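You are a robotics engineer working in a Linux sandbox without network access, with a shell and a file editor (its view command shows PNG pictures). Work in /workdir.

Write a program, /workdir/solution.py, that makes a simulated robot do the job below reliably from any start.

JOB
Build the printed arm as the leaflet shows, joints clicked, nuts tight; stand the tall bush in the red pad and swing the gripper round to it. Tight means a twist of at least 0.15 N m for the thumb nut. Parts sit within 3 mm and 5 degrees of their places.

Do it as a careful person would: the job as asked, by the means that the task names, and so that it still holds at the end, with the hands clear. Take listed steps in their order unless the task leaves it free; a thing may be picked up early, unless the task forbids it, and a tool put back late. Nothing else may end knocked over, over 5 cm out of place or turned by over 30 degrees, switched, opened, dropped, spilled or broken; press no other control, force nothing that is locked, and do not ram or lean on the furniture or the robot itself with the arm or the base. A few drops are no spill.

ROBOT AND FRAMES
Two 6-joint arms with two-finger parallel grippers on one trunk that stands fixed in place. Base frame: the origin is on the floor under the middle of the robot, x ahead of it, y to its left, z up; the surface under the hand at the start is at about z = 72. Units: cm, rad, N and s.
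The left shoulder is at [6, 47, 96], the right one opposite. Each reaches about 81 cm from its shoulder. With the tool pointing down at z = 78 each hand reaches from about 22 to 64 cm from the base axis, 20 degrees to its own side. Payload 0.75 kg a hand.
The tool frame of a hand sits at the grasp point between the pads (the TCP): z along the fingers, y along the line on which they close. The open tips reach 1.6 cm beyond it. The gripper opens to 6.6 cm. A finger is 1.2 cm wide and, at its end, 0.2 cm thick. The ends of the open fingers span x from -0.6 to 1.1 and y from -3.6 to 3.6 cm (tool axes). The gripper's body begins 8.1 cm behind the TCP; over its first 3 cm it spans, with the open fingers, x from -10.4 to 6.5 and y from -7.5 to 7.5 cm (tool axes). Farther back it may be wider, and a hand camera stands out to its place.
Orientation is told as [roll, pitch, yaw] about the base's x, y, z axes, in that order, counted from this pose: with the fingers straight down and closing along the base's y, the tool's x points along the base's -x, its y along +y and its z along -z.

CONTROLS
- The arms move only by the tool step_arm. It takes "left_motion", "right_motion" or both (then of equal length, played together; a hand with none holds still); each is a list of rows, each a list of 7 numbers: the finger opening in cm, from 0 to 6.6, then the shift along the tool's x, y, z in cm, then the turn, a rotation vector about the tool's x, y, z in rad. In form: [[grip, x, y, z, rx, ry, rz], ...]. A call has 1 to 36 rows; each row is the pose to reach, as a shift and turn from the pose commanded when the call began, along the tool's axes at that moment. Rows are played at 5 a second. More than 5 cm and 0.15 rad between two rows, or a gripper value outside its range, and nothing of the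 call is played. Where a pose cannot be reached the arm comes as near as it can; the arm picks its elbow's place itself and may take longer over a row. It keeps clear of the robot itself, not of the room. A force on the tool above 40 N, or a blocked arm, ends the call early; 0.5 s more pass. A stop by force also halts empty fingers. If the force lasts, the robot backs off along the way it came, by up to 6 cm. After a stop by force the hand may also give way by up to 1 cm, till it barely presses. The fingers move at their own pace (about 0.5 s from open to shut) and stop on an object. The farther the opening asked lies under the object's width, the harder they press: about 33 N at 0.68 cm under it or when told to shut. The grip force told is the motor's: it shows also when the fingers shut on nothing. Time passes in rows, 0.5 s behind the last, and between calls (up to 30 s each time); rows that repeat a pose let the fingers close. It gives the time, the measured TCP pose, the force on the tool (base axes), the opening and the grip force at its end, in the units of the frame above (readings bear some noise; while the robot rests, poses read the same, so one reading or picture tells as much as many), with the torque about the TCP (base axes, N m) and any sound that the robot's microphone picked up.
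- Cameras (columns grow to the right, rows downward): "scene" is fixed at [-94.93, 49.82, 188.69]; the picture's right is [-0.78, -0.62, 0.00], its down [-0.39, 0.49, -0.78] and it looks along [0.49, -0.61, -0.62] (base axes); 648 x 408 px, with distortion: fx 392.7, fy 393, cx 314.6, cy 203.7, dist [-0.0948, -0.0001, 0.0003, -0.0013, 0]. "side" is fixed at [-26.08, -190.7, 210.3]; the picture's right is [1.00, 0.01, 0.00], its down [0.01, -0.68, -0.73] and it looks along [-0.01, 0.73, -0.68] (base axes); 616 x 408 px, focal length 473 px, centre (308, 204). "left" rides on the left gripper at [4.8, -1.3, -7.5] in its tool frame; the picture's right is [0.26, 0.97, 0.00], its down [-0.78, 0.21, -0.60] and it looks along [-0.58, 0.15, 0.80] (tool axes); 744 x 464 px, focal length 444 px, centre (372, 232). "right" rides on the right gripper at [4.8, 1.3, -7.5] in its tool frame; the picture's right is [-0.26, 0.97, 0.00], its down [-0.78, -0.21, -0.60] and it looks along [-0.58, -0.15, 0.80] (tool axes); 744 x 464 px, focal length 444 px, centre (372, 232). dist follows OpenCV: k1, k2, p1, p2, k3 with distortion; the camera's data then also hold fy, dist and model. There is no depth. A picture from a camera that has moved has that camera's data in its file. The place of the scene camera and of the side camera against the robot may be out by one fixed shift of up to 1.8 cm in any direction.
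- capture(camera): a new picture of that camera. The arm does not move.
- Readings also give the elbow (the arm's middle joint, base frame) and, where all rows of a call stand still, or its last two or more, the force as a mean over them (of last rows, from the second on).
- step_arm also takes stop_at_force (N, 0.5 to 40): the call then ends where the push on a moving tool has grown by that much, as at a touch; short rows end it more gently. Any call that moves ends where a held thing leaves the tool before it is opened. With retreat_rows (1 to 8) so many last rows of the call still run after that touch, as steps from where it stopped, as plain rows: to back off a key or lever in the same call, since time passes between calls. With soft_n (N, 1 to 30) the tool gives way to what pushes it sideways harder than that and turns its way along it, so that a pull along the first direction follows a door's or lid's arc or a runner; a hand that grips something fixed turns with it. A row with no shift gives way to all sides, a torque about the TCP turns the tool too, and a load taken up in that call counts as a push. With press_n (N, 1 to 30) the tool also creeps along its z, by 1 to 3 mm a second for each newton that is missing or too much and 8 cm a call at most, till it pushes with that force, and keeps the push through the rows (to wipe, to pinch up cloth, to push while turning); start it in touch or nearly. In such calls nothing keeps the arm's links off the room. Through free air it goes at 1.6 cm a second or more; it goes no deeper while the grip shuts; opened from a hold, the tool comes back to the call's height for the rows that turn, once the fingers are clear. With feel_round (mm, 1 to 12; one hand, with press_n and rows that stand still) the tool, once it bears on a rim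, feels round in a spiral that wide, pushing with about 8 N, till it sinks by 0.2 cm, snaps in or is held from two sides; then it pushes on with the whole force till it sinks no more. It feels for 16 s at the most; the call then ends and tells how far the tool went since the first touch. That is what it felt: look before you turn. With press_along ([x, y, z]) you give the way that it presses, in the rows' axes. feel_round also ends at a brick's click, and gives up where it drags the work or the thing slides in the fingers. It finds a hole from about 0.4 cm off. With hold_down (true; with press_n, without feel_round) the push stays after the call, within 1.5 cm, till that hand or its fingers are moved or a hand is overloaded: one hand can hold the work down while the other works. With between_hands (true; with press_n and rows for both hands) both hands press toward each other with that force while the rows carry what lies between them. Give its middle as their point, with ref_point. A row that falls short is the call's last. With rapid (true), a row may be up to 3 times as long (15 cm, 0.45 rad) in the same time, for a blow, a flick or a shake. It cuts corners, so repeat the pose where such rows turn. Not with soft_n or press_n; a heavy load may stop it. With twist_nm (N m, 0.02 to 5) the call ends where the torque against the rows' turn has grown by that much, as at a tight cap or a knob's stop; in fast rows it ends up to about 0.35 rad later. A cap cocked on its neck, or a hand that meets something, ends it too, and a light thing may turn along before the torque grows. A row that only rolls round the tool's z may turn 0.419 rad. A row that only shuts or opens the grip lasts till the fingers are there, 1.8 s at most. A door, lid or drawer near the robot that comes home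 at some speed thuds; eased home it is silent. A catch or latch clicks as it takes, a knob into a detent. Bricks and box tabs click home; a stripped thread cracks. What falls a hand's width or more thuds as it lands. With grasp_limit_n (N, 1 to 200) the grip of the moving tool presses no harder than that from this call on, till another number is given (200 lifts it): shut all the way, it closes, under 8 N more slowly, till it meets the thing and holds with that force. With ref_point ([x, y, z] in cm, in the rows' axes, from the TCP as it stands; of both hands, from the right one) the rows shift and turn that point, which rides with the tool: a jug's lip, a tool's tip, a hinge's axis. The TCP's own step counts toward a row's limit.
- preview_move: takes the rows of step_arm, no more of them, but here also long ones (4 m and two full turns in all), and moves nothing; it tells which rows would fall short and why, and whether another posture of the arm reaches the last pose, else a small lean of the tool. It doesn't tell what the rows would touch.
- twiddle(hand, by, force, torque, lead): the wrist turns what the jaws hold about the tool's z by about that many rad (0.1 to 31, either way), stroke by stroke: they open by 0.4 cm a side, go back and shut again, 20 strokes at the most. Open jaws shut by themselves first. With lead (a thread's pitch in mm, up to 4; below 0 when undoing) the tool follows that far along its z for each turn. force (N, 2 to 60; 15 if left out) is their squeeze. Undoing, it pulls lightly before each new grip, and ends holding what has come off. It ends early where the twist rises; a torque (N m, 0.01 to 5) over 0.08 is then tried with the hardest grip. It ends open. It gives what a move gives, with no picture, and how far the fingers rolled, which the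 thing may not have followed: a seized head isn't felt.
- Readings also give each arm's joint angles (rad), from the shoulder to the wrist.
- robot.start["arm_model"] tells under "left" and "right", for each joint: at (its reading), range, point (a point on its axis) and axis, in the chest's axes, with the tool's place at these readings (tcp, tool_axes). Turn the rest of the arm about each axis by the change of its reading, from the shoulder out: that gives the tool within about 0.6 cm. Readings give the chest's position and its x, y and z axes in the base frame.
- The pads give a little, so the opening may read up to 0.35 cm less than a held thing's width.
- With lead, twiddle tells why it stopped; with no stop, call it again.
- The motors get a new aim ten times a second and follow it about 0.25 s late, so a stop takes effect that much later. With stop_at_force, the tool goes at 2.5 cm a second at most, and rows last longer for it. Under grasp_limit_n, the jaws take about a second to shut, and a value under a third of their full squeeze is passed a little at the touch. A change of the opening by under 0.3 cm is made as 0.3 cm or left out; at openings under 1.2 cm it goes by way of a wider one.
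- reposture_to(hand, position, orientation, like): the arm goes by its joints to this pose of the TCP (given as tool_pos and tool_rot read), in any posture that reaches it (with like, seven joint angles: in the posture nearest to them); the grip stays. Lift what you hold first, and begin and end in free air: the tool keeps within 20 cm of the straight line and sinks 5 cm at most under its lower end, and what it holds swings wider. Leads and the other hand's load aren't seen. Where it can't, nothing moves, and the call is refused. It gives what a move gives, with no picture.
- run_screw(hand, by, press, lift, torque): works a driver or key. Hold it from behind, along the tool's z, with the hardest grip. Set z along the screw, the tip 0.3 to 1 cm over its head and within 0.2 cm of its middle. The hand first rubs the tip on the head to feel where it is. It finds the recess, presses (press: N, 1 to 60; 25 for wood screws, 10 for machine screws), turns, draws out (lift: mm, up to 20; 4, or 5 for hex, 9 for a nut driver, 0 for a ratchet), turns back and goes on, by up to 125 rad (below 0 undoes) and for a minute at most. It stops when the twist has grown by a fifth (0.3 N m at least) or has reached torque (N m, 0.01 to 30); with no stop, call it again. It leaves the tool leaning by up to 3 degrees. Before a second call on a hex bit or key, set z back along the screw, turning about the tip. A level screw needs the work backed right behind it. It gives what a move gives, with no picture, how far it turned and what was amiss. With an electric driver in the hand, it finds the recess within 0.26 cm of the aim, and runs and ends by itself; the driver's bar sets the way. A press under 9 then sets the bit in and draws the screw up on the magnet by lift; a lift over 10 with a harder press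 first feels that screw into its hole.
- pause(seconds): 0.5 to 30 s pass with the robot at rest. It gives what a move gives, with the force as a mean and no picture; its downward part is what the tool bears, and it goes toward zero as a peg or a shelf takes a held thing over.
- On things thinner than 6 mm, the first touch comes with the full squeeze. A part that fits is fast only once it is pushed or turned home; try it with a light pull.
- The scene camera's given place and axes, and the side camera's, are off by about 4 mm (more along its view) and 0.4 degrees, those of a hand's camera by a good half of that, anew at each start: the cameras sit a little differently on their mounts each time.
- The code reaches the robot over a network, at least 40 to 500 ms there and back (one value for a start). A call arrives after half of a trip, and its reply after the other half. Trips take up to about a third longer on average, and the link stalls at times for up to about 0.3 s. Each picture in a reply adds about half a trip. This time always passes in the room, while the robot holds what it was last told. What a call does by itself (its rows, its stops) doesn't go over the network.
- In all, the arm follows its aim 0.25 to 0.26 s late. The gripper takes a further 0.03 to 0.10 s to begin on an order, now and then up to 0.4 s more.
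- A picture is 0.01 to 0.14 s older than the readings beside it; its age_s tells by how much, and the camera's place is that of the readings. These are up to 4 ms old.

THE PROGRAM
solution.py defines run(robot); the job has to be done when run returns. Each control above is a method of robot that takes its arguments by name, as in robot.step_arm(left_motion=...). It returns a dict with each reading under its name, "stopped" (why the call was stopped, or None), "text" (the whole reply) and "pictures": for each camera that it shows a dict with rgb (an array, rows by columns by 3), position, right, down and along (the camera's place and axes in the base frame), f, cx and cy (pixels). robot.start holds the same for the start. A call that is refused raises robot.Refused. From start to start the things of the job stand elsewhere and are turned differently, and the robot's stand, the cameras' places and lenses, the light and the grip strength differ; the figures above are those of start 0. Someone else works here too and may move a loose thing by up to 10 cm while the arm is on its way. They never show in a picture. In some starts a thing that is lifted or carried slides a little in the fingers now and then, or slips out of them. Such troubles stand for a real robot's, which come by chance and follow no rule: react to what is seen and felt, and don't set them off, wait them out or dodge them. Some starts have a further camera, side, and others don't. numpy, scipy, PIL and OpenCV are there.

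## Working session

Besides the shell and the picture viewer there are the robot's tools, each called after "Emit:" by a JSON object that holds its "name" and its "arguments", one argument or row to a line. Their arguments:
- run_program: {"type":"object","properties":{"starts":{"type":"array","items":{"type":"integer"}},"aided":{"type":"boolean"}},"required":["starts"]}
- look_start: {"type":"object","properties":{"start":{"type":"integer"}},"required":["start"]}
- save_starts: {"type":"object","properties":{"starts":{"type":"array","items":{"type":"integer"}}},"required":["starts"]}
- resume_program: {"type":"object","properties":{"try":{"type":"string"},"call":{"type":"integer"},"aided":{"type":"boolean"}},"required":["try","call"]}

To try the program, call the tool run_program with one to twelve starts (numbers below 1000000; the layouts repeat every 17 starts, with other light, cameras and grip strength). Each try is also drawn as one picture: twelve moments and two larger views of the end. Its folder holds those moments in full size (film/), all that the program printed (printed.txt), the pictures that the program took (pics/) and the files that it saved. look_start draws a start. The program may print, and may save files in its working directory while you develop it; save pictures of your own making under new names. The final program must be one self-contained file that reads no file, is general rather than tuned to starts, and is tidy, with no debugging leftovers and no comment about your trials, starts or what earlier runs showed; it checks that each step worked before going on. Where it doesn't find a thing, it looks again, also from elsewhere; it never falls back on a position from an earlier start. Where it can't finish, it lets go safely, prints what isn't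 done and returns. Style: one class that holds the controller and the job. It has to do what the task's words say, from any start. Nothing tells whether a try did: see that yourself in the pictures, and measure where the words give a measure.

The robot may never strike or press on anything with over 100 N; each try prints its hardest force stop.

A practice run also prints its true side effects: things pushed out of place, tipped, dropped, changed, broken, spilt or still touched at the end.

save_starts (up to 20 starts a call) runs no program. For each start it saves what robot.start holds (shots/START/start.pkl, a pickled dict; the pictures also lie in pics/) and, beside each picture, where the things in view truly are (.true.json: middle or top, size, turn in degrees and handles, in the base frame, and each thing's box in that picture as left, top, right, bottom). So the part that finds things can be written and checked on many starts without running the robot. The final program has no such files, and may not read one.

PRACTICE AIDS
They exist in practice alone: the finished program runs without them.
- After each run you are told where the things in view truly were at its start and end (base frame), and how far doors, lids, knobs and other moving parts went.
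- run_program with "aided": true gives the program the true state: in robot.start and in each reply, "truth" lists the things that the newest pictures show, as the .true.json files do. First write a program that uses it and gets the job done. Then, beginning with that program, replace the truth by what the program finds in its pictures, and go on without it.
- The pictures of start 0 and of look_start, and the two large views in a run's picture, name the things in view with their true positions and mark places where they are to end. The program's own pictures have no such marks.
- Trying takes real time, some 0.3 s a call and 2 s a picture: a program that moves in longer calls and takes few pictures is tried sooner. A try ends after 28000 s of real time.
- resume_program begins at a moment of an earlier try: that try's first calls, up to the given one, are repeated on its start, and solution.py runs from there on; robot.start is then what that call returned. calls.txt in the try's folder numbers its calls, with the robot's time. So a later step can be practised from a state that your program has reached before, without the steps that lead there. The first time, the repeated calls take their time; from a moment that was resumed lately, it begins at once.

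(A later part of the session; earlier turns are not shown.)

```bash
cd /workdir; wc -l src/*.py dev/*.py; cat src/p1.py
```

```text
   469 src/p1.py
   283 src/p2.py
   251 src/p3.py
   205 src/p4.py
   178 src/p5.py
    32 src/p6.py
    75 dev/ba.py
    12 dev/camu.py
    33 dev/du.py
    14 dev/e10.py
    18 dev/e11.py
    34 dev/e12.py
    25 dev/e12lib.py
    33 dev/e13.py
    28 dev/e14.py
    18 dev/e3.py
    18 dev/e4.py
    20 dev/e5.py
   245 dev/geo.py
     3 dev/hand_try.py
    59 dev/harness.py
    66 dev/lib0.py
    44 dev/models0.py
    18 dev/off.py
    14 dev/plot.py
    26 dev/t1.py
    20 dev/t10.py
    16 dev/t11.py
    27 dev/t12.py
     7 dev/t13.py
    26 dev/t2.py
    25 dev/t20.py
     9 dev/t21.py
    47 dev/t22.py
    10 dev/t23.py
    29 dev/t24.py
    13 dev/t25.py
    15 dev/t26.py
    11 dev/t27.py
     9 dev/t28.py
     7 dev/t29.py
    30 dev/t3.py
    13 dev/t30.py
    45 dev/t4.py
    38 dev/t5.py
    10 dev/t6.py
    46 dev/t7.py
    18 dev/t8.py
    11 dev/t9.py
  2703 total
"""Build the printed arm, stand the bush in the red pad and swing the gripper round to it.

Units are cm, rad and N. A pose is a 4x4 matrix; a twist is a shift and a turn, six numbers.
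One Kalman filter holds the poses of all things and the errors of both arms. It is fed by
matching the edges of solid models in the pictures of the two hand cameras.
"""
from functools import lru_cache
from itertools import product
from types import SimpleNamespace as Record

import cv2
import numpy as np
from numpy.linalg import norm
from scipy.linalg import block_diag
from scipy.ndimage import binary_fill_holes
from scipy.optimize import lsq_linear
from scipy.spatial import ConvexHull
from scipy.spatial.transform import Rotation

X, Y, Z = np.eye(3)
HERE = np.eye(4)
PI = np.pi
TABLE = 72.0
OPEN = 6.6
OTHER = {"left": "right", "right": "left"}


# ------------------------------------------------------------------ rigid motions

def turn(vector):
    pose = np.eye(4)
    pose[:3, :3] = cv2.Rodrigues(np.asarray(vector, float))[0]
    return pose


def shift(x=0.0, y=0.0, z=0.0):
    pose = np.eye(4)
    pose[:3, 3] = x, y, z
    return pose


def frame(x, y, z, origin):
    pose = shift(*origin)
    pose[:3, :3] = Rotation.from_matrix(np.array([x, y, z]).T).as_matrix()
    return pose


def inverse(pose):
    return np.linalg.inv(pose)


def carry(pose, points):
    """Points moved by one pose, or by each of a stack of poses."""
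    origin = pose[..., None, :3, 3] if pose.ndim > 2 else pose[:3, 3]
    return np.asarray(points, float) @ np.swapaxes(pose[..., :3, :3], -1, -2) + origin


def pose_of(twist):
    return shift(*twist[:3]) @ turn(twist[3:])


def twist_of(pose):
    return np.r_[pose[:3, 3], Rotation.from_matrix(pose[:3, :3]).as_rotvec()]


def adjoint(pose):
    """The matrix that takes a twist in a pose's own axes to the frame that the pose counts from."""
    axes = pose[:3, :3]
    return np.block([[axes, np.cross(pose[:3, 3], axes.T).T], [np.zeros((3, 3)), axes]])


def blend(first, last, share):
    return first @ pose_of(share * twist_of(inverse(first) @ last))


def bearing(vector):
    return np.arctan2(vector[1], vector[0])


def wrap(angle):
    return (angle + PI) % (2 * PI) - PI


def unit(vectors):
    return vectors / (norm(vectors, axis=-1, keepdims=True) + 1e-12)


def thin(items, most):
    """At most so many of the items, evenly picked."""
    return items if len(items) <= most else items[np.linspace(0, len(items) - 1, most).astype(int)]


# ------------------------------------------------------------------ solids

def rounded(*circles):
    """The outline round circles (x, y, radius) that are given anticlockwise."""
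    circles = np.array(circles, float)
    gap = np.roll(circles, -1, 0) - circles
    normal = np.arctan2(gap[:, 1], gap[:, 0]) - np.arccos(-gap[:, 2] / np.hypot(gap[:, 0], gap[:, 1]))
    points = []
    for (x, y, radius), start, end in zip(circles, np.roll(normal, 1), normal):
        span = (end - start) % (2 * PI)
        angles = start + np.linspace(0, span, int(span / 0.27) + 2 if radius else 1)
        points += [(x + radius * np.cos(a), y + radius * np.sin(a)) for a in angles]
    return np.array(points)


def box(x0, x1, y0, y1, r=0.0):
    return rounded((x1 - r, y0 + r, r), (x1 - r, y1 - r, r), (x0 + r, y1 - r, r), (x0 + r, y0 + r, r))


def disc(x, y, radius, flat=None):
    """A circle; with flat, a D that is cut off so far above its middle."""
    if flat is None:
        angles = np.arange(20) * PI / 10
    else:
        cut = np.arccos(flat / radius)
        angles = PI / 2 + np.linspace(cut, 2 * PI - cut, 16)
    return np.c_[x + radius * np.cos(angles), y + radius * np.sin(angles)]


def block(xs, ys, zs):
    return list(product(xs, ys, zs))


def spread(start, end, spacing):
    count = max(1, round(norm(end - start) / spacing))
    return start + (np.arange(count)[:, None] + 0.5) / count * (end - start)


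def edge(start, end, first, second, smooth=False, pose=HERE):
    """Rows along an edge: point, direction, the normals of its two faces, and whether it is smooth."""
    start, end = carry(pose, [start, end])
    points = spread(start, end, 0.17)
    rest = np.r_[unit(end - start), pose[:3, :3] @ first, pose[:3, :3] @ second, smooth]
    return np.c_[points, np.tile(rest, (len(points), 1))]


def sides(outline, level):
    """The start, end and outward normal of each side of an outline that lies at a level."""
    ring = np.c_[outline, np.full(len(outline), level)]
    ahead = np.roll(ring, -1, 0)
    return ring, ahead, np.cross(unit(ahead - ring), Z)


def solid(prisms=(), holes=(), plain=(), hulls=(), marks=()):
    """A rigid body of convex pieces.

    prisms are (outline, bottom, top[, pose]); their edges are looked for in pictures, and so are
    the rims of holes (outline, level, side) and the marks (start, end, normal). plain prisms and
    hulls (lists of corners) only take up room.
    """
    pieces, edges = [np.array(corners, float) for corners in hulls], [np.zeros((0, 13))]
    for number, (outline, bottom, top, *pose) in enumerate([*prisms, *plain]):
        pose = pose[0] if pose else HERE
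        (low, low_next, normals), (high, high_next, _) = sides(outline, bottom), sides(outline, top)
        pieces.append(carry(pose, np.r_[low, high]))
        for i, normal in enumerate(normals if number < len(prisms) else ()):
            edges += [edge(low[i], low_next[i], -Z, normal, False, pose),
                      edge(high[i], high_next[i], Z, normal, False, pose),
                      edge(low[i], high[i], normals[i - 1], normal, normals[i - 1] @ normal > 0.9, pose)]
    planes, skin = [], []
    for corners in pieces:
        hull = ConvexHull(corners)
        planes.append(hull.equations[np.unique(hull.equations.round(4) + 0.0, axis=0, return_index=True)[1]])
        pairs = {tuple(sorted(pair)) for a, b, c in hull.simplices for pair in ((a, b), (b, c), (a, c))}
        skin += [corners] + [spread(corners[a], corners[b], 0.3) for a, b in sorted(pairs)]
    corners, skin = np.concatenate(pieces), np.concatenate(skin)
    centre = (corners.min(0) + corners.max(0)) / 2
    radius = norm(corners - centre, axis=1).max()
    grid = np.floor(skin / np.clip(radius / 12, 0.3, 1.0))
    body = Record(pieces=pieces, corners=corners, centre=centre, radius=radius, planes=np.concatenate(planes),
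                  starts=np.cumsum([0] + [len(p) for p in planes[:-1]]),
                  skin=skin[np.unique(grid, axis=0, return_index=True)[1]])
    edges = np.concatenate(edges)
    rims = [edge(a, b, side * Z, side * Z) for outline, level, side in holes for a, b, _ in zip(*sides(outline, level))]
    lines = [edge(a, b, normal, normal) for a, b, normal in marks]
    body.edges = np.concatenate([edges[real_edges(body, edges)], *rims, *lines])
    return body


def real_edges(body, edges):
    """False for the seams between pieces and for edges that are buried."""
    point, first, second = edges[:, :3], 0.03 * edges[:, 6:9], 0.03 * edges[:, 9:12]
    square = (np.abs(np.sum(first * second, 1)) < 2e-4)[:, None]
    steps = first - second * square, second - first * square, first + second
    a, b, c = (distance(body, point + step) < -1e-3 for step in steps)
    return ~(a | b) | (c & (a != b))


def distance(body, points):
    """A lower bound of each point's distance from a body; below zero inside it."""
    heights = points @ body.planes[:, :3].T + body.planes[:, 3]
    return np.maximum.reduceat(heights, body.starts, axis=-1).min(-1)


def gaps(first, poses, second, enough):
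    """The room between two bodies for a stack of poses of the first in the second's frame."""
    room = np.full(len(poses), float(enough))
    for body, other, placed in ((first, second, poses), (second, first, inverse(poses))):
        near = np.flatnonzero(distance(other, carry(placed, [body.centre])[:, 0]) < body.radius + enough)
        points = carry(placed[near], body.skin)
        low, high = other.corners.min(0) - enough, other.corners.max(0) + enough
        which, index = np.nonzero(np.all((points > low) & (points < high), -1))
        np.minimum.at(room, near[which], distance(other, points[which, index]))
    return room


def hides(body, points, eye, margin=0.0):
    """Whether a body stands between the eye and each point; all count in the body's frame."""
    hidden = np.zeros(len(points), bool)
    sight = unit(points - eye)
    near = np.flatnonzero(norm(np.cross(sight, body.centre - eye), axis=1) < body.radius + margin)
    height = points[near] @ body.planes[:, :3].T + body.planes[:, 3] - margin
    rise = body.planes[:, :3] @ eye + body.planes[:, 3] - margin - height
    crossing = -height / np.where(np.abs(rise) < 1e-9, 1e-9, rise)
    enter = np.maximum.reduceat(np.where(rise < 0, crossing, -np.inf), body.starts, axis=1)
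    leave = np.minimum.reduceat(np.where(rise >= 0, crossing, np.inf), body.starts, axis=1)
    least = 0.06 / norm(eye - points[near], axis=1, keepdims=True)
    hidden[near] = np.any(np.maximum(enter, least) < np.minimum(leave, 1), 1)
    return hidden


def outline_from(body, eye, most):
    """The edge rows of a body that show from a point in its frame."""
    edges = body.edges
    sight = unit(eye - edges[:, :3])
    first, second = np.sum(sight * edges[:, 6:9], 1) > 0, np.sum(sight * edges[:, 9:12], 1) > 0
    facing = np.where(edges[:, 12] > 0, first != second, first | second)
    edges = thin(edges[facing & (np.abs(np.sum(sight * edges[:, 3:6], 1)) < 0.95)], most)
    return edges[~hides(body, edges[:, :3] + 0.008 * (edges[:, 6:9] + edges[:, 9:12]), eye)]


# ------------------------------------------------------------------ pictures

FEWEST = 15
HUES = {"table": (0, 0), "cream": (0.26, 0), "grey": (0.22, 0.18), "blue": (-0.22, 0.7),
        "orange": (0.8, -0.58), "brass": (0.42, -0.95), "red": (1.3, 0.15), "olive": (0.1, -0.7)}


def view_of(picture):
    """A picture made ready for matching: its edges, and its colours judged against the table's."""
    smooth = cv2.GaussianBlur(np.asarray(picture["rgb"], np.float32), (0, 0), 0.9)
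    gx, gy = (cv2.Scharr(smooth, cv2.CV_32F, *order, scale=1 / 32) for order in ((1, 0), (0, 1)))
    tensor = np.dstack([np.einsum("ijk,ijk->ij", a, b) for a, b in ((gx, gx), (gx, gy), (gy, gy))])
    return Record(smooth=smooth, tensor=tensor, fields={}, colours=None, focus=picture["f"],
                  grain=max(0.6, float(np.sqrt(np.median(tensor[::3, ::3, 0] + tensor[::3, ::3, 2])))),
                  centre=np.array([picture["cx"], picture["cy"]]) - 0.5, size=np.array(smooth.shape[1::-1]),
                  told=frame(picture["right"], picture["down"], picture["along"], picture["position"]))


def colours_of(view):
    """A mask for each colour that the parts have."""
    if view.colours is None:
        light = view.smooth + 4
        hue = np.log(light[..., ::2] / light[..., 1:2])
        green = np.all(np.abs(hue - [-0.25, -0.17]) < [0.14, 0.14], -1) & (light[..., 1] > 50)
        enough = green.sum() > 3000
        hue -= np.median(hue[green], 0) if enough else np.float32([-0.23, -0.16])
        level = np.median(light[..., 1][green]) if enough else 135
        nearest = np.argmin([(hue[..., 0] - a) ** 2 + (hue[..., 1] - b) ** 2 for a, b in HUES.values()], 0)
        masks = {name: nearest == number for number, name in enumerate(HUES)}
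        dull = masks["table"] | masks["grey"] | masks["cream"]
        masks["black"] = (masks["grey"] & (light[..., 1] < 0.7 * level)) | (dull & (light[..., 1] < 0.3 * level))
        masks["cream"] |= light[..., 0] > 240
        masks["brass"] |= masks["olive"]
        masks["metal"] = masks["grey"] | masks["black"] | masks["brass"] | (dull & (light[..., 0] > 1.25 * level))
        masks["grey"] = (masks["grey"] & (light[..., 1] > 0.35 * level)) | (light[..., 2] > 240)
        view.colours = masks
    return view.colours


def project(view, points):
    """The pixels of points that are given in the camera's frame."""
    return view.centre + view.focus * points[..., :2] / np.maximum(points[..., 2:], 0.1)


def within(view, pixels, border=3):
    return np.all((pixels > border) & (pixels < view.size - 1 - border), -1)


def sample(view, image, pixels, *layer):
    column, row = np.moveaxis(np.clip(pixels + 0.5, 0, view.size - 1).astype(int), -1, 0)
    return image[(*layer, row, column)]


def contrast(view, tensor, nx, ny):
    """How steep the picture is across a normal, and how clearly that is an edge (0 to 1)."""
    across = np.maximum(tensor[..., 0] * nx * nx + 2 * tensor[..., 1] * nx * ny + tensor[..., 2] * ny * ny, 0)
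    along = np.maximum(tensor[..., 0] + tensor[..., 2] - across, 0)
    strength = np.maximum(np.sqrt(across) - 1.5 * np.sqrt(along) - 1.2 * view.grain, 0)
    return np.sqrt(across), strength / (strength + 3 * view.grain + 2)


def nearness(view, pixels, normals, reach=1):
    """For each pixel, whether an edge with about that normal runs within reach (0 to 1)."""
    if 0 not in view.fields:
        view.fields[0] = [contrast(view, view.tensor, float(np.cos(a)), float(np.sin(a)))[1] for a in np.arange(8) * PI / 8]
    if reach not in view.fields:
        patch = np.ones((2 * reach + 1, 2 * reach + 1))
        view.fields[reach] = np.array([cv2.GaussianBlur(cv2.dilate(a, patch), (0, 0), 0.5 + reach) for a in view.fields[0]])
    layer = np.round(np.arctan2(normals[..., 1], normals[..., 0]) * 8 / PI).astype(int) % 8
    return sample(view, view.fields[reach], pixels, layer)


def match(view, pixels, normals, blur):
    """For each edge point, how far off along its normal the picture's edge is, and a weight."""
    steps = np.arange(-int(2.5 * blur) - 2, int(2.5 * blur) + 3.0)
    places = (pixels[:, None] + steps[:, None] * normals[:, None]).astype(np.float32)
    tensor = cv2.remap(view.tensor, places, None, cv2.INTER_LINEAR, borderMode=cv2.BORDER_REPLICATE)
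    steep, clear = contrast(view, tensor, normals[:, :1], normals[:, 1:])
    before, here, after = steep[:, :-2], steep[:, 1:-1], steep[:, 2:]
    peak = (here >= before) & (here > after)
    offsets = steps[1:-1] + peak * 0.5 * (before - after) / np.minimum(before - 2 * here + after, -1e-6)
    likely = peak * clear[:, 1:-1] * np.exp(-0.5 * (offsets / blur) ** 2)
    best = np.argmax(likely, 1)[:, None]
    return np.take_along_axis(offsets, best, 1)[:, 0], np.take_along_axis(likely, best, 1)[:, 0]


def edge_terms(view, pose, edges):
    """Pixels and normals of the edges of a body at a pose in the camera's frame, and how far
    each would move along its normal for a twist of the body in its own axes."""
    points = carry(pose, edges[:, :3])
    plane = np.cross(points, edges[:, 3:6] @ pose[:3, :3].T)
    plane /= norm(plane[:, :2], axis=1, keepdims=True) + 1e-9
    pull = (plane * view.focus / np.maximum(points[:, 2:], 1)) @ pose[:3, :3]
    return project(view, points), plane[:, :2], np.c_[pull, np.cross(edges[:, :3], pull)]


def information(pose, edges, rates, weights):
    """The information on a body's twist in weighted edges, and the matrix that turns their offsets into a pull.

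    The edges' errors are alike for the most part, so there is a floor under what any number of them tells.
    """
    weighted = rates.T * weights * 2 / (1 + len(edges) / 60)
    middle = carry(pose, edges[:, :3].mean(0))
    axes = adjoint(inverse(pose) @ shift(*middle))
    floor = axes * np.square([0.01, 0.01, 0.003 * middle[2], 0.004, 0.004, 0.002]) @ axes.T
    weighted = np.linalg.solve(np.eye(6) + weighted @ rates @ floor, weighted)
    return weighted @ rates, weighted


def evidence(view, pose, edges, blur):
    """What a picture says of a twist of a body: information, pull, and how well the edges fit."""
    pixels, normals, rates = edge_terms(view, pose, edges)
    offsets, weights = match(view, pixels, normals, blur)
    info, pulling = information(pose, edges, rates, weights / blur ** 2)
    return info, pulling @ offsets, weights.mean()


def anchored(doubt, pose, point, sigma):
    """What is left of the doubt in a body's pose when it is known where a point of it shows."""
    sight = unit(carry(pose, point))
    across = (np.eye(3) - np.outer(sight, sight)) @ pose[:3, :3] @ adjoint(shift(*-point))[:3]
    return doubt - doubt @ across.T @ np.linalg.solve(across @ doubt @ across.T + sigma ** 2 * np.eye(3), across @ doubt)


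def best_twist(view, pose, edges, doubt):
    """Searches the three ways in which a body's outline is most in doubt."""
    pixels, normals, rates = edge_terms(view, pose, edges)
    values, vectors = np.linalg.eigh(doubt)
    root = vectors * np.sqrt(np.maximum(values, 0))
    _, sizes, ways = np.linalg.svd(rates @ root / np.sqrt(len(rates)), full_matrices=False)
    reach = 1 if sizes[0] < 10 else 3
    counts = np.minimum(np.ceil(3 * sizes[:3] / (1 + 0.8 * reach)), [30, 24, 5]).astype(int)
    grid = np.array(np.meshgrid(*[np.linspace(-3, 3, 2 * n + 1) for n in counts])).reshape(3, -1).T
    grid = grid[norm(grid, axis=1) < 3.3]
    flows = [project(view, carry(pose @ pose_of(0.01 * root @ way), edges[:, :3])) - pixels for way in ways[:3]]
    moved = np.float32(pixels) + np.tensordot(np.float32(grid), 100 * np.float32(flows), 1)
    merit = np.where(within(view, moved), nearness(view, moved, normals, reach), 0.2).mean(1)
    return root @ ways[:3].T @ grid[np.argmax(merit - 0.008 * np.sum(grid ** 2, 1))]


def fit(view, pose, shown, doubt):
    """Fits a body to a picture, from a pose in the camera's frame that is in doubt by a covariance.

    shown gives the body's visible edges for a pose. The result holds the fitted pose, what the
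    picture says of a twist from there, and a score from 0 to 1.
    """
    edges, twist = shown(pose), np.zeros(6)
    if len(edges) < FEWEST:
        return None
    rates = edge_terms(view, pose, edges)[2]
    scatter = np.sqrt(np.mean(np.sum(rates @ doubt * rates, 1)))
    if scatter > 1.5:
        twist = best_twist(view, pose, thin(edges, 90), doubt)
    for blur in (7, 5, 4, 3.5, 2.5, 2, 1.5, 1.2, 1, 1)[0 if scatter > 25 else 1 if scatter > 8 else 4:]:
        if blur in (4, 2.5, 1.2):
            edges = shown(pose @ pose_of(twist))
            if len(edges) < FEWEST:
                return None
        info, pull, _ = evidence(view, pose @ pose_of(twist), edges, blur)
        twist = doubt @ np.linalg.solve(np.eye(6) + info @ doubt, pull + info @ twist)
    info, pull, score = evidence(view, pose @ pose_of(twist), edges, 1)
    return Record(pose=pose @ pose_of(twist), info=info, pull=pull, score=score, edges=edges, scatter=scatter,
                  surprise=np.sqrt(twist @ np.linalg.solve(doubt + 1e-10 * np.eye(6), twist)))


def tint(view, kind, poses):
    """For a stack of poses in the camera's frame: the share of a thing that is in sight, and the
    share of that which has the right colour (of its worst colour)."""
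    shares, sighted = [], []
    for colour, points in kind.colours.items():
        pixels = project(view, carry(poses, points))
        sighted.append(within(view, pixels) & sample(view, view.free, pixels))
        right = sighted[-1] & sample(view, colours_of(view)[colour], pixels)
        shares.append((right.sum(1) + 0.5) / (sighted[-1].sum(1) + 0.5))
    return np.concatenate(sighted, 1).mean(1), np.min(shares, 0)


def guesses(view, camera, kind, rest, most=6):
    """Poses on the table at which a thing of a kind may rest, by colour first and then by edges."""
    step, colour = kind.step, next(iter(kind.colours))
    spot, inward = carry(rest, kind.spot), inverse(camera)
    ground = np.dstack(np.meshgrid(np.arange(18, 85, step), np.arange(-55, 55, step), TABLE + spot[2])).reshape(-1, 3)
    pixels = project(view, carry(inward, ground))
    mask = binary_fill_holes(cv2.medianBlur(np.uint8(colours_of(view)[colour] & view.free & view.unclaimed), 5))
    ground = ground[within(view, pixels) & sample(view, mask, pixels) & (unit(ground - camera[:3, 3])[:, 2] < -0.55)]
    found = []
    for yaw in [0] if kind.round else np.linspace(0, 2 * PI, int(2 * PI * kind.body.radius / step / 1.5), endpoint=False):
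        poses = np.tile(turn(yaw * Z) @ shift(*-spot) @ rest, (len(ground), 1, 1))
        poses[:, :3, 3] += ground
        poses = inward @ poses
        sighted, right = tint(view, kind, poses)
        passed = (sighted >= max(0.65, kind.sighted - 0.1)) & (right > 0.72)
        poses, right = poses[passed], right[passed]
        cells = np.floor(poses[:, :3, 3] / 8) @ [1, 100, 10000]
        for cell in np.unique(cells):
            group = poses[cells == cell]
            middle = group[len(group) // 2]
            edges = outline_from(kind.body, inverse(middle)[:3, 3], 90)
            if len(edges) < FEWEST:
                continue
            pixels = project(view, carry(group, edges[:, :3]))
            near = nearness(view, pixels, edge_terms(view, middle, edges)[1], 1 if step < 0.45 else 3)
            merit = np.where(within(view, pixels) & sample(view, view.free, pixels), near, 0.25).mean(1)
            merit *= right[cells == cell]
            found += [(merit[i], group[i]) for i in np.argsort(-merit)[:4 if kind.round else 1]]
    best = []
    for _, pose in sorted(found, key=lambda guess: -guess[0]):
        corners = carry(pose, kind.body.corners)
        if len(best) < most and all(norm(corners - carry(p, kind.body.corners), axis=1).max() > 4 * step for p in best):
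            best.append(pose)
    return best


def silhouette(view, body, pose):
    drawn = np.zeros(view.size[::-1], np.uint8)
    for corners in body.pieces:
        points = carry(pose, corners)
        if points[:, 2].min() > 0.5:
            cv2.fillConvexPoly(drawn, cv2.convexHull(np.int32(project(view, points).round())), 1)
    return drawn


def grown(drawn, margin):
    return cv2.dilate(drawn, np.ones((2 * margin + 1, 2 * margin + 1))) > 0


def stands_out(view, kind, pose):
    """Three shares: of a thing in clear sight, of its silhouette in its colours, and of bare table round it."""
    drawn, masks = silhouette(view, kind.body, pose), colours_of(view)
    inside = ~grown(1 - drawn, 2) & view.free
    ring = grown(drawn, 5) & ~grown(drawn, 2)
    bare = ring & view.free & view.unclaimed
    coloured = np.any([masks[colour] for colour in kind.colours], 0)
    framed = within(view, project(view, carry(pose, kind.body.skin))).mean()
    return (framed * view.free[ring].sum() / (ring.sum() + 1), coloured[inside].sum() / (inside.sum() + 5),
            masks["table"][bare].sum() / (bare.sum() + 20))
```

```bash
cd /workdir; cat src/p2.py
```

```text
# ------------------------------------------------------------------ the robot

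UPPER_ARM, FOREARM, HAND, ELBOW_SET = 30.594, 30.0, 19.97, 0.1974
TIP = np.array([0.34, 0.0, 1.61])
LOWEST = np.array([-2.9, -1.7, 0.42, -2.95, 0.2, -2.95])
HIGHEST = np.array([2.9, 1.15, 3.0, 2.95, 2.1, 2.95])
ARM_ERRORS = np.r_[np.full(6, 0.035), 0, 0.025, 0.025, 0.02, 0.02, 0]
WANDER = np.array([0.2, 0.2, 0.2, 0.01, 0.01, 0.01])
MOUNT = np.array([0.14, 0.14, 0.3, 0.004, 0.004, 0.004])
FRICTION = np.array([0.0025, 0.012, 0.007, 0.0015, 0.002, 0.002])
STIFFNESS = np.array([7500, 28000, 28000, 4500, 8000, 1000])
DROOP = np.array([0, -0.008, -0.003, 0, -0.004, 0])
TRAVEL = np.array([1, 1, 1, 0.6, 0.6, 0.6])
JAW_HULLS = [block((-0.15, 0.83), (0, 0.25), [1.61]) + block((-2.25, 2.05), (0.56, 2.72), [-4.3]),
             block((-2.25, 2.3), (0.5, 2.7), [-4.3]) + block((-2.9, 2.8), (0.5, 2.9), (-5.2, -8.1))]
JAW_LINES = [((-0.14, 0, 1.614), (0.83, 0, 1.614)), ((-0.14, 0, 1.614), (-1.784, 0.441, -3)),
             ((0.83, 0.25, 1.614), (1.778, 2.179, -3))]
PLATFORM = solid(hulls=[block((10, 21), (-64, 64), (74, 84))])
LINK = solid(hulls=[block((-3.2, 3.2), (-3.2, 3.2), (-FOREARM, 3.2))])


def spins(angles, axis):
    poses = np.tile(HERE, (len(angles), 1, 1))
    poses[:, :3, :3] = Rotation.from_rotvec(np.outer(angles, axis)).as_matrix()
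    return poses


def chain(shoulder, joints):
    """For a stack of joint angles, the frames behind each of the six joints, and the tool's."""
    q = np.atleast_2d(joints).T
    waist = shift(*shoulder) @ spins(q[0], Z)
    upper = waist @ spins(q[1] + ELBOW_SET, Y)
    elbow = upper @ shift(z=UPPER_ARM) @ spins(q[2] - ELBOW_SET, Y)
    fore = elbow @ shift(z=FOREARM) @ spins(q[3], Z)
    wrist = fore @ spins(q[4], Y)
    hand = wrist @ spins(q[5], Z)
    return waist, upper, elbow, fore, wrist, hand, hand @ shift(z=HAND)


def forward(shoulder, joints):
    return chain(shoulder, joints)[-1][0]


def jacobian(shoulder, joints):
    """The twist in the base frame for a turn of each joint, as columns."""
    frames = [pose[0] for pose in chain(shoulder, joints)]
    axes = [pose[:3, column] for pose, column in zip(frames, (2, 1, 1, 2, 1, 2))]
    return np.array([np.r_[np.cross(pose[:3, 3], axis), axis] for pose, axis in zip(frames, axes)]).T


def levers(shoulder, joints):
    """How hard the hand's weight pulls on each joint, from -1 to 1."""
    columns = jacobian(shoulder, joints)
    middle = carry(forward(shoulder, joints), -10 * Z)
    return (columns[2] + np.cross(columns[3:].T, middle)[:, 2]) / [60, 60, 40, 10, 10, 10]


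def tool_reading(reply, hand):
    pose = shift(*reply[hand + "_tool_pos"])
    pose[:3, :3] = Rotation.from_euler("xyz", reply[hand + "_tool_rot"]).as_matrix() * [-1, 1, -1]
    return pose


def joint_reading(reply, hand):
    side = -1 if hand == "left" else 1
    return np.delete(reply[hand + "_joint angles"], 2) * [side, 1, 1, side, 1, side]


def densify(corners, step):
    """Joint angles along straight lines through corners."""
    corners = np.array(corners)
    legs = [np.linspace(a, b, 2 + int(norm((b - a) * TRAVEL) / step))[1:] for a, b in zip(corners, corners[1:])]
    return np.concatenate([corners[:1], *legs])


def backward(shoulder, pose, like=None):
    """The joint angles for a pose of the tool, with the wrist bent the way it is in like."""
    x, y, z = pose[:3, 3] - HAND * pose[:3, 2] - shoulder
    span = np.clip(norm([x, y, z]), 10, UPPER_ARM + FOREARM - 1e-3)
    lean, waist = np.arctan2(np.hypot(x, y), z), np.arctan2(y, x)
    upper = lean - np.arccos((UPPER_ARM ** 2 + span ** 2 - FOREARM ** 2) / (2 * UPPER_ARM * span))
    fore = lean + np.arccos((FOREARM ** 2 + span ** 2 - UPPER_ARM ** 2) / (2 * FOREARM * span))
    rest = (turn(waist * Z) @ turn(fore * Y))[:3, :3].T @ pose[:3, :3]
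    wrist = np.array([bearing(rest[:, 2]), np.arccos(np.clip(rest[2, 2], -1, 1)), np.arctan2(rest[2, 1], -rest[2, 0])])
    if like is not None:
        both = [like[3:] + wrap(angles - like[3:]) for angles in (wrist, wrist * [1, -1, 1] + [PI, 0, PI])]
        wrist = min(both, key=lambda angles: norm(angles - like[3:]))
    return np.r_[waist, upper - ELBOW_SET, fore - upper + ELBOW_SET, wrist]


def slack(joints):
    """How far the nearest joint is from its limit, from full stretch or from a straight wrist."""
    return min(np.min(joints - LOWEST), np.min(HIGHEST - joints))


def pointing(azimuth, tilt, roll=0.0):
    """The tool's axes when it leans from straight down toward an azimuth; unrolled, the camera is below."""
    return turn(azimuth * Z) @ turn((PI - tilt) * Y) @ turn(roll * Z)


def parked(hand):
    side = 1 if hand == "left" else -1
    return shift(36, 30 * side, 104) @ pointing(-0.5 * side, 0.35)


@lru_cache(maxsize=None)
def jaws(opening):
    both = [np.array([1, side, 1]) for side in (1, -1)]
    lines = [(*(np.add(line, Y * opening / 2) * mirror), -Z) for line in JAW_LINES for mirror in both]
    return solid(hulls=[np.add(hull, Y * opening / 2) * mirror for hull in JAW_HULLS for mirror in both], marks=lines)


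@lru_cache(maxsize=None)
def palm(hand):
    side = 1.3 if hand == "right" else -1.3
    bracket = [(x, y, z) for x, z in ((-9, -9.4), (-10.6, -11.8), (-6, -15), (-2, -14.6), (-2, -12)) for y in (-3, 3)]
    return solid(hulls=[block((-2.4, 2.4), (-7.5, 7.5), (-10.4, -7.9)), block((-3.2, 3.2), (-3.2, 3.2), (-20, -10)),
                        block((2.4, 6.5), (side - 1.2, side + 1.2), (-9.5, -7.2)), bracket])


# ------------------------------------------------------------------ the things

ON_TABLE = np.array([1.5, 1.5, 0.02, 0.003, 0.003, 0.3])
GOOD = 0.3
FRONT = turn(X * PI / 2)
PAD = (7.13, -11.71)


def pegs(level):
    return [(disc(-0.9, 0, 0.5), level, level + 1.13), (disc(1.0, 0, 0.35), level, level + 1.13)]


def link(root, end, x, y, peg):
    return solid([(rounded((0, 0, root), (x, y, end)), 0, 1.2), (disc(x, y, 0.49, 0.31), 1.2, peg)],
                 [(disc(0, 0, 0.525, 0.33), level, side) for level, side in ((1.2, 1), (0, -1))])


def bracket_walls():
    spans = [((1.9, 3.1), (-2.6, -2.0), 5.4), ((1.9, 3.1), (-1.44, 2.6), 5.4),
             ((2.55, 3.1), (-2.0, -1.44), 5.4), ((1.9, 2.55), (-2.0, -1.44), 3.6)]
    return [(box(*sorted(np.multiply(xs, side)), *ys), 0, top) for xs, ys, top in spans for side in (1, -1)]


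def kind(body, colours, count=1, rests=(HERE,), round_=False, sighted=0.95, filled=0.85, bare=0.85, score=0.48):
    """A sort of thing: its colour (or points for each of its colours), the ways in which it can
    rest on the table, and the share of it that has to be in sight for it to be recognised."""
    if isinstance(colours, str):
        inner = np.concatenate([0.65 * piece + 0.35 * piece.mean(0) for piece in body.pieces if np.ptp(piece, axis=0).min() > 0.9])
        colours = {colours: thin(inner, 24)}
    colours = {colour: np.array(points, float) for colour, points in colours.items()}
    return Record(body=body, colours=colours, spot=next(iter(colours.values())).mean(0),
                  step=np.clip(body.radius / 20, 0.25, 1.0), count=count, rests=rests, round=round_, sighted=sighted, filled=filled, bare=bare, score=score)


def kind_of(name):
    return name.rstrip(" 12")


CORNERS = list(product((-7.5, 4.6), (-2.8, 2.8)))
NUT = solid([(disc(0, 0, 1.07), 0.4, 1.4)], [(disc(0, 0, 0.32), 1.4, 1)], [(disc(0, 0, 0.8), 0, 0.4)])
KINDS = {
    "stand": kind(solid(
        [(box(-9, 6, -3.85, 3.85), -1.53, -1), (box(-9, 6, -3.85, 3.85), -11.95, -11.43),
         (disc(*PAD, 1.9), -11.6, -11.17), (rounded((*PAD, 2.2), (4.67, -3.18, 1.24)), -11.95, -11.6),
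         (disc(0, 0, 1.72), -8.9, -4.35)],
        [(disc(*PAD, 1.165), -11.17, 1)] + [(disc(x, y, 0.41), -0.95, 1) for x, y in CORNERS],
        [(disc(0, 0, 1.85), -4.35, -1.53)] + [(disc(x, y, 0.8), -11.43, -1.53) for x, y in CORNERS]),
        {"red": np.c_[disc(*PAD, 1.55)[::2], np.full(10, -11.17)],
         "metal": [(6.3, -8.7, -11.6), (5.6, -6, -11.6), *block((-6, -2, 3), (-2, 2), [-1])]},
        rests=[shift(z=11.95)], sighted=0.6, bare=0.55, score=0.45),
    "hub": kind(solid(
        [(rounded((3.7, 0, 1), (0, 0, 2.3), (-3.7, 0, 1), (0, -1e-4, 2.3)), -0.82, 0.1),
         (disc(3.7, 0, 0.25), 0.1, 2.2), (disc(-3.7, 0, 0.25), 0.1, 2.2), (disc(0, -1.75, 0.25), 0.1, 0.97)]),
        {"metal": block((-2, 2), (-0.5, 0.5), [0])}, score=0.35),
    "leaflet": kind(solid(
        hulls=[block((-18.8, 18.8), (0, 18.7), [0]) + block((-18.8, 18.8), [13], [26.6])],
        marks=[((-18.8, 0, 0), (18.8, 0, 0), -Y)] + [((x, 0, 0), (x, 6.5, 13.3), -Y) for x in (-18.8, 18.8)]),
        {"table": block(np.linspace(-16, 16, 9), [-1], [0]), "grey": block(np.linspace(-17.5, 17.5, 11), [0.3], [0.6])},
        sighted=0.15, bare=0.7, score=0.65),
    "foot": kind(solid(
        [(box(-4.85, 4.85, -2.26, 2.26, 1.3), 0, 1.2), *pegs(1.2)],
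        [(hole, level, side) for hole in (disc(3.7, 0, 0.335), disc(-3.7, 0, 0.335), disc(0, -1.75, 0.3))
         for level, side in ((1.2, 1), (0, -1))]), "cream"),
    "column": kind(solid(
        [(box(-1.9, 1.9, -1.2, 1.2), 0, 8), *pegs(8)], [(disc(-0.9, 0, 0.53), 0, -1), (disc(1, 0, 0.38), 0, -1)]), "cream"),
    "bracket": kind(solid(
        [(box(-1.9, 1.9, -2.6, 2.6), 0, 1.76), *bracket_walls(),
         (disc(2.5, 0.42, 0.25), 5.4, 7.25), (disc(-2.5, 0.42, 0.25), 5.4, 7.25)]), "cream", score=0.43),
    "motor": kind(solid(
        [(disc(0, 0, 1.85), -2.85, 0, FRONT), (disc(0, 0, 1.72), -6.83, -2.85, FRONT),
         (box(-2.5, 2.5, 0.1, 1.85), 0, 0.5, FRONT), (box(-1.85, 1.85, -1.8, 0.1), 0, 0.5, FRONT),
         (disc(0, 0, 0.79), 0.5, 1.49, FRONT), (disc(0, 0, 0.49, 0.31), 1.49, 2.54, FRONT)]),
        {"brass": block((-0.3, 0.3), [-1.2], [0.3]), "metal": block((-1, 1), (1, 3.5, 6), [0])},
        rests=[shift(z=1.88) @ turn(-0.025 * X)], filled=0.65, score=0.4),
    "clamp": kind(solid(
        [(box(-3.4, 3.4, -1.09, 1.09, 0.6), 0, 1)],
        [(disc(x, 0, 0.365), level, side) for x in (2.5, -2.5) for level, side in ((1, 1), (0, -1))]), "blue"),
    "brass nut": kind(NUT, "brass", 2, round_=True),
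    "black nut": kind(NUT, "black", 2, round_=True),
    "upper arm": kind(link(2.0, 1.4, 9.5, -2, 3.12), "cream"),
    "forearm": kind(link(1.5, 1.2, 2.5, -12.2, 2.2), "cream"),
    "cap": kind(solid([(disc(0, 0, 1.2), 0, 1.32)]), "blue", round_=True),
    "body": kind(solid(
        [(rounded((0, 0, 1.2), (-2.5, -1.4, 0.39), (-2.5, -2.6, 0.39), (2.5, -2.6, 0.39), (2.5, -1.4, 0.39)), 0, 1.2),
         (disc(2.1, -2, 0.39, 0.2), 1.2, 2.22), (disc(-2.1, -2, 0.39, 0.2), 1.2, 2.22)],
        [(disc(0, 0, 0.525, 0.33), level, side) for level, side in ((1.2, 1), (0, -1))]), "orange"),
    "finger": kind(solid(
        [(rounded((0, 0, 0.79), (-0.2, -6.24, 0.15), (0.2, -6.24, 0.15)), 0, 1.2)],
        [(disc(0, 0, 0.43, 0.235), level, side) for level, side in ((1.2, 1), (0, -1))]), "black", 2),
    "bush": kind(solid([(disc(0, 0, 1.055), 0, 3.58)], [(disc(0, 0, 0.615), 3.58, 1)]), "grey", round_=True),
}
HUB_START = turn(0.262 * Z)



# Where a thing can be gripped: x, y, the height of the fingertips' lowest corner, the direction in
# which the jaws close (None: any), the width, and a cost.
HANDLES = {
    "foot": [(0, 0, 0.25, PI / 2, 4.52, 0), (-0.9, 0, 1.4, None, 1.0, 2)],
    "column": [(0, 0, 5.6, PI / 2, 2.4, 0), (0, 0, 5.6, 0, 3.8, 0.2), (-0.9, 0, 8.2, None, 1.0, 3)],
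    "bracket": [(0, 0, 0.3, PI / 2, 5.2, 0), (2.5, 0, 3.6, 0, 1.2, 2), (-2.5, 0, 3.6, 0, 1.2, 2),
                (2.5, 0.42, 5.9, None, 0.5, 4), (-2.5, 0.42, 5.9, None, 0.5, 4)],
    "motor": [(0, -1.35, -0.6, 0, 1.58, 0), (0, 2.0, -0.9, 0, 3.7, 0)],
    "clamp": [(0, 0, 0.18, PI / 2, 2.18, 0)],
    "brass nut": [(0, 0, 0.4, None, 2.14, 0)],
    "black nut": [(0, 0, 0.4, None, 2.14, 0)],
    "upper arm": [(0, 0, 0.2, 1.363, 4.0, 0), (9.5, -2, 1.6, None, 0.9, 4)],
    "forearm": [(0, 0, 0.2, 0.202, 3.0, 0)],
    "cap": [(0, 0, 0.25, None, 2.4, 0)],
    "body": [(0, -0.9, 0.2, PI / 2, 4.2, 0), (0, -2, 0.2, 0, 5.78, 3)],
    "finger": [(0, 0, 0.2, 0, 1.58, 0)],
    "bush": [(0, 0, 1.8, None, 2.11, 0)],
}

# The leaflet's steps: a part, what it goes on, its seat there, and how far above the seat it comes free.
STEPS = [
    ("foot", "hub", shift(0, 0, 0.2), 2.15),
    ("brass nut", "foot", shift(3.7, 0, 1.2), 1.15),
    ("brass nut", "foot", shift(-3.7, 0, 1.2), 1.15),
    ("column", "foot", shift(0, 0, 1.2), 1.3),
    ("bracket", "column", shift(0, 0, 8), 1.3),
    ("motor", "bracket", shift(0, -1.47, 3.6), 3.7),
    ("clamp", "bracket", shift(0, 0.42, 5.45), 1.95),
    ("black nut", "clamp", shift(2.5, 0, 1), 0.95),
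    ("black nut", "clamp", shift(-2.5, 0, 1), 0.95),
    ("upper arm", "motor", shift(0, -1.5, 0) @ FRONT, 1.2),
    ("forearm", "upper arm", shift(9.5, -2, 1.2), 2.1),
    ("cap", "upper arm", shift(9.5, -2, 2.4), 0.9),
    ("body", "forearm", shift(2.5, -12.2, 1.2), 1.2),
    ("finger", "body", shift(2.1, -2, 1.2), 1.2),
    ("finger", "body", shift(-2.1, -2, 1.2), 1.2),
    ("bush", "stand", shift(*PAD, -11.6), 0.45),
]
PINCH = np.array([0.34, 0, 1.1])


@lru_cache(maxsize=None)
def grasps_of(kind_):
    """The ways to hold a thing, each with the tool's pose in the thing's frame."""
    body, found = KINDS[kind_].body, []
    for x, y, low, closing, width, cost in HANDLES[kind_]:
        azimuths = np.arange(18) * PI / 9 if closing is None else (closing + PI / 2, closing - PI / 2)
        ways = list(product(azimuths, np.radians([0, 10, 20, 28, 35, 42, 48, 55, 62, 70, 80]), (0, PI)))
        poses = np.array([shift(x, y, low + 0.5 * (np.cos(tilt) + np.sin(tilt))) @ pointing(azimuth, tilt, roll) @ shift(*-PINCH)
                          for azimuth, tilt, roll in ways])
        clear = gaps(jaws(round(width + 0.3, 1)), poses, body, 0.1) > 0.06
        clear &= np.minimum(gaps(palm("left"), poses, body, 0.7), gaps(palm("right"), poses, body, 0.7)) > 0.6
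        found += [Record(pose=pose, width=width, cost=cost, tilt=tilt, roll=roll, opening=min(OPEN, width + 1.8))
                  for pose, (_, tilt, roll), good in zip(poses, ways, clear) if good]
    return found


def twins(kind_):
    """The turns after which a thing looks the same."""
    count = 18 if KINDS[kind_].round else 2 if kind_ == "clamp" else 1
    return [turn(2 * PI * n / count * Z) for n in range(count)]


NAMES = [f"{name} {n + 1}" if sort.count > 1 else name for name, sort in KINDS.items() for n in range(sort.count)]
# The spots on the table that the left camera surveys, with the hand's azimuth and tilt; the right mirrors them.
SURVEY = [(44, 3, 0.3, 0.1), (33, 8, 0, -0.1), (33, 26, 0, -0.1), (48, 28, 0, 0), (50, 16, 0, 0.05), (60, 14, 0.6, 0.15)]
APPROACH, HOVER = 6.0, 2.0
PITCH, TWIST = 0.08, 0.3
```

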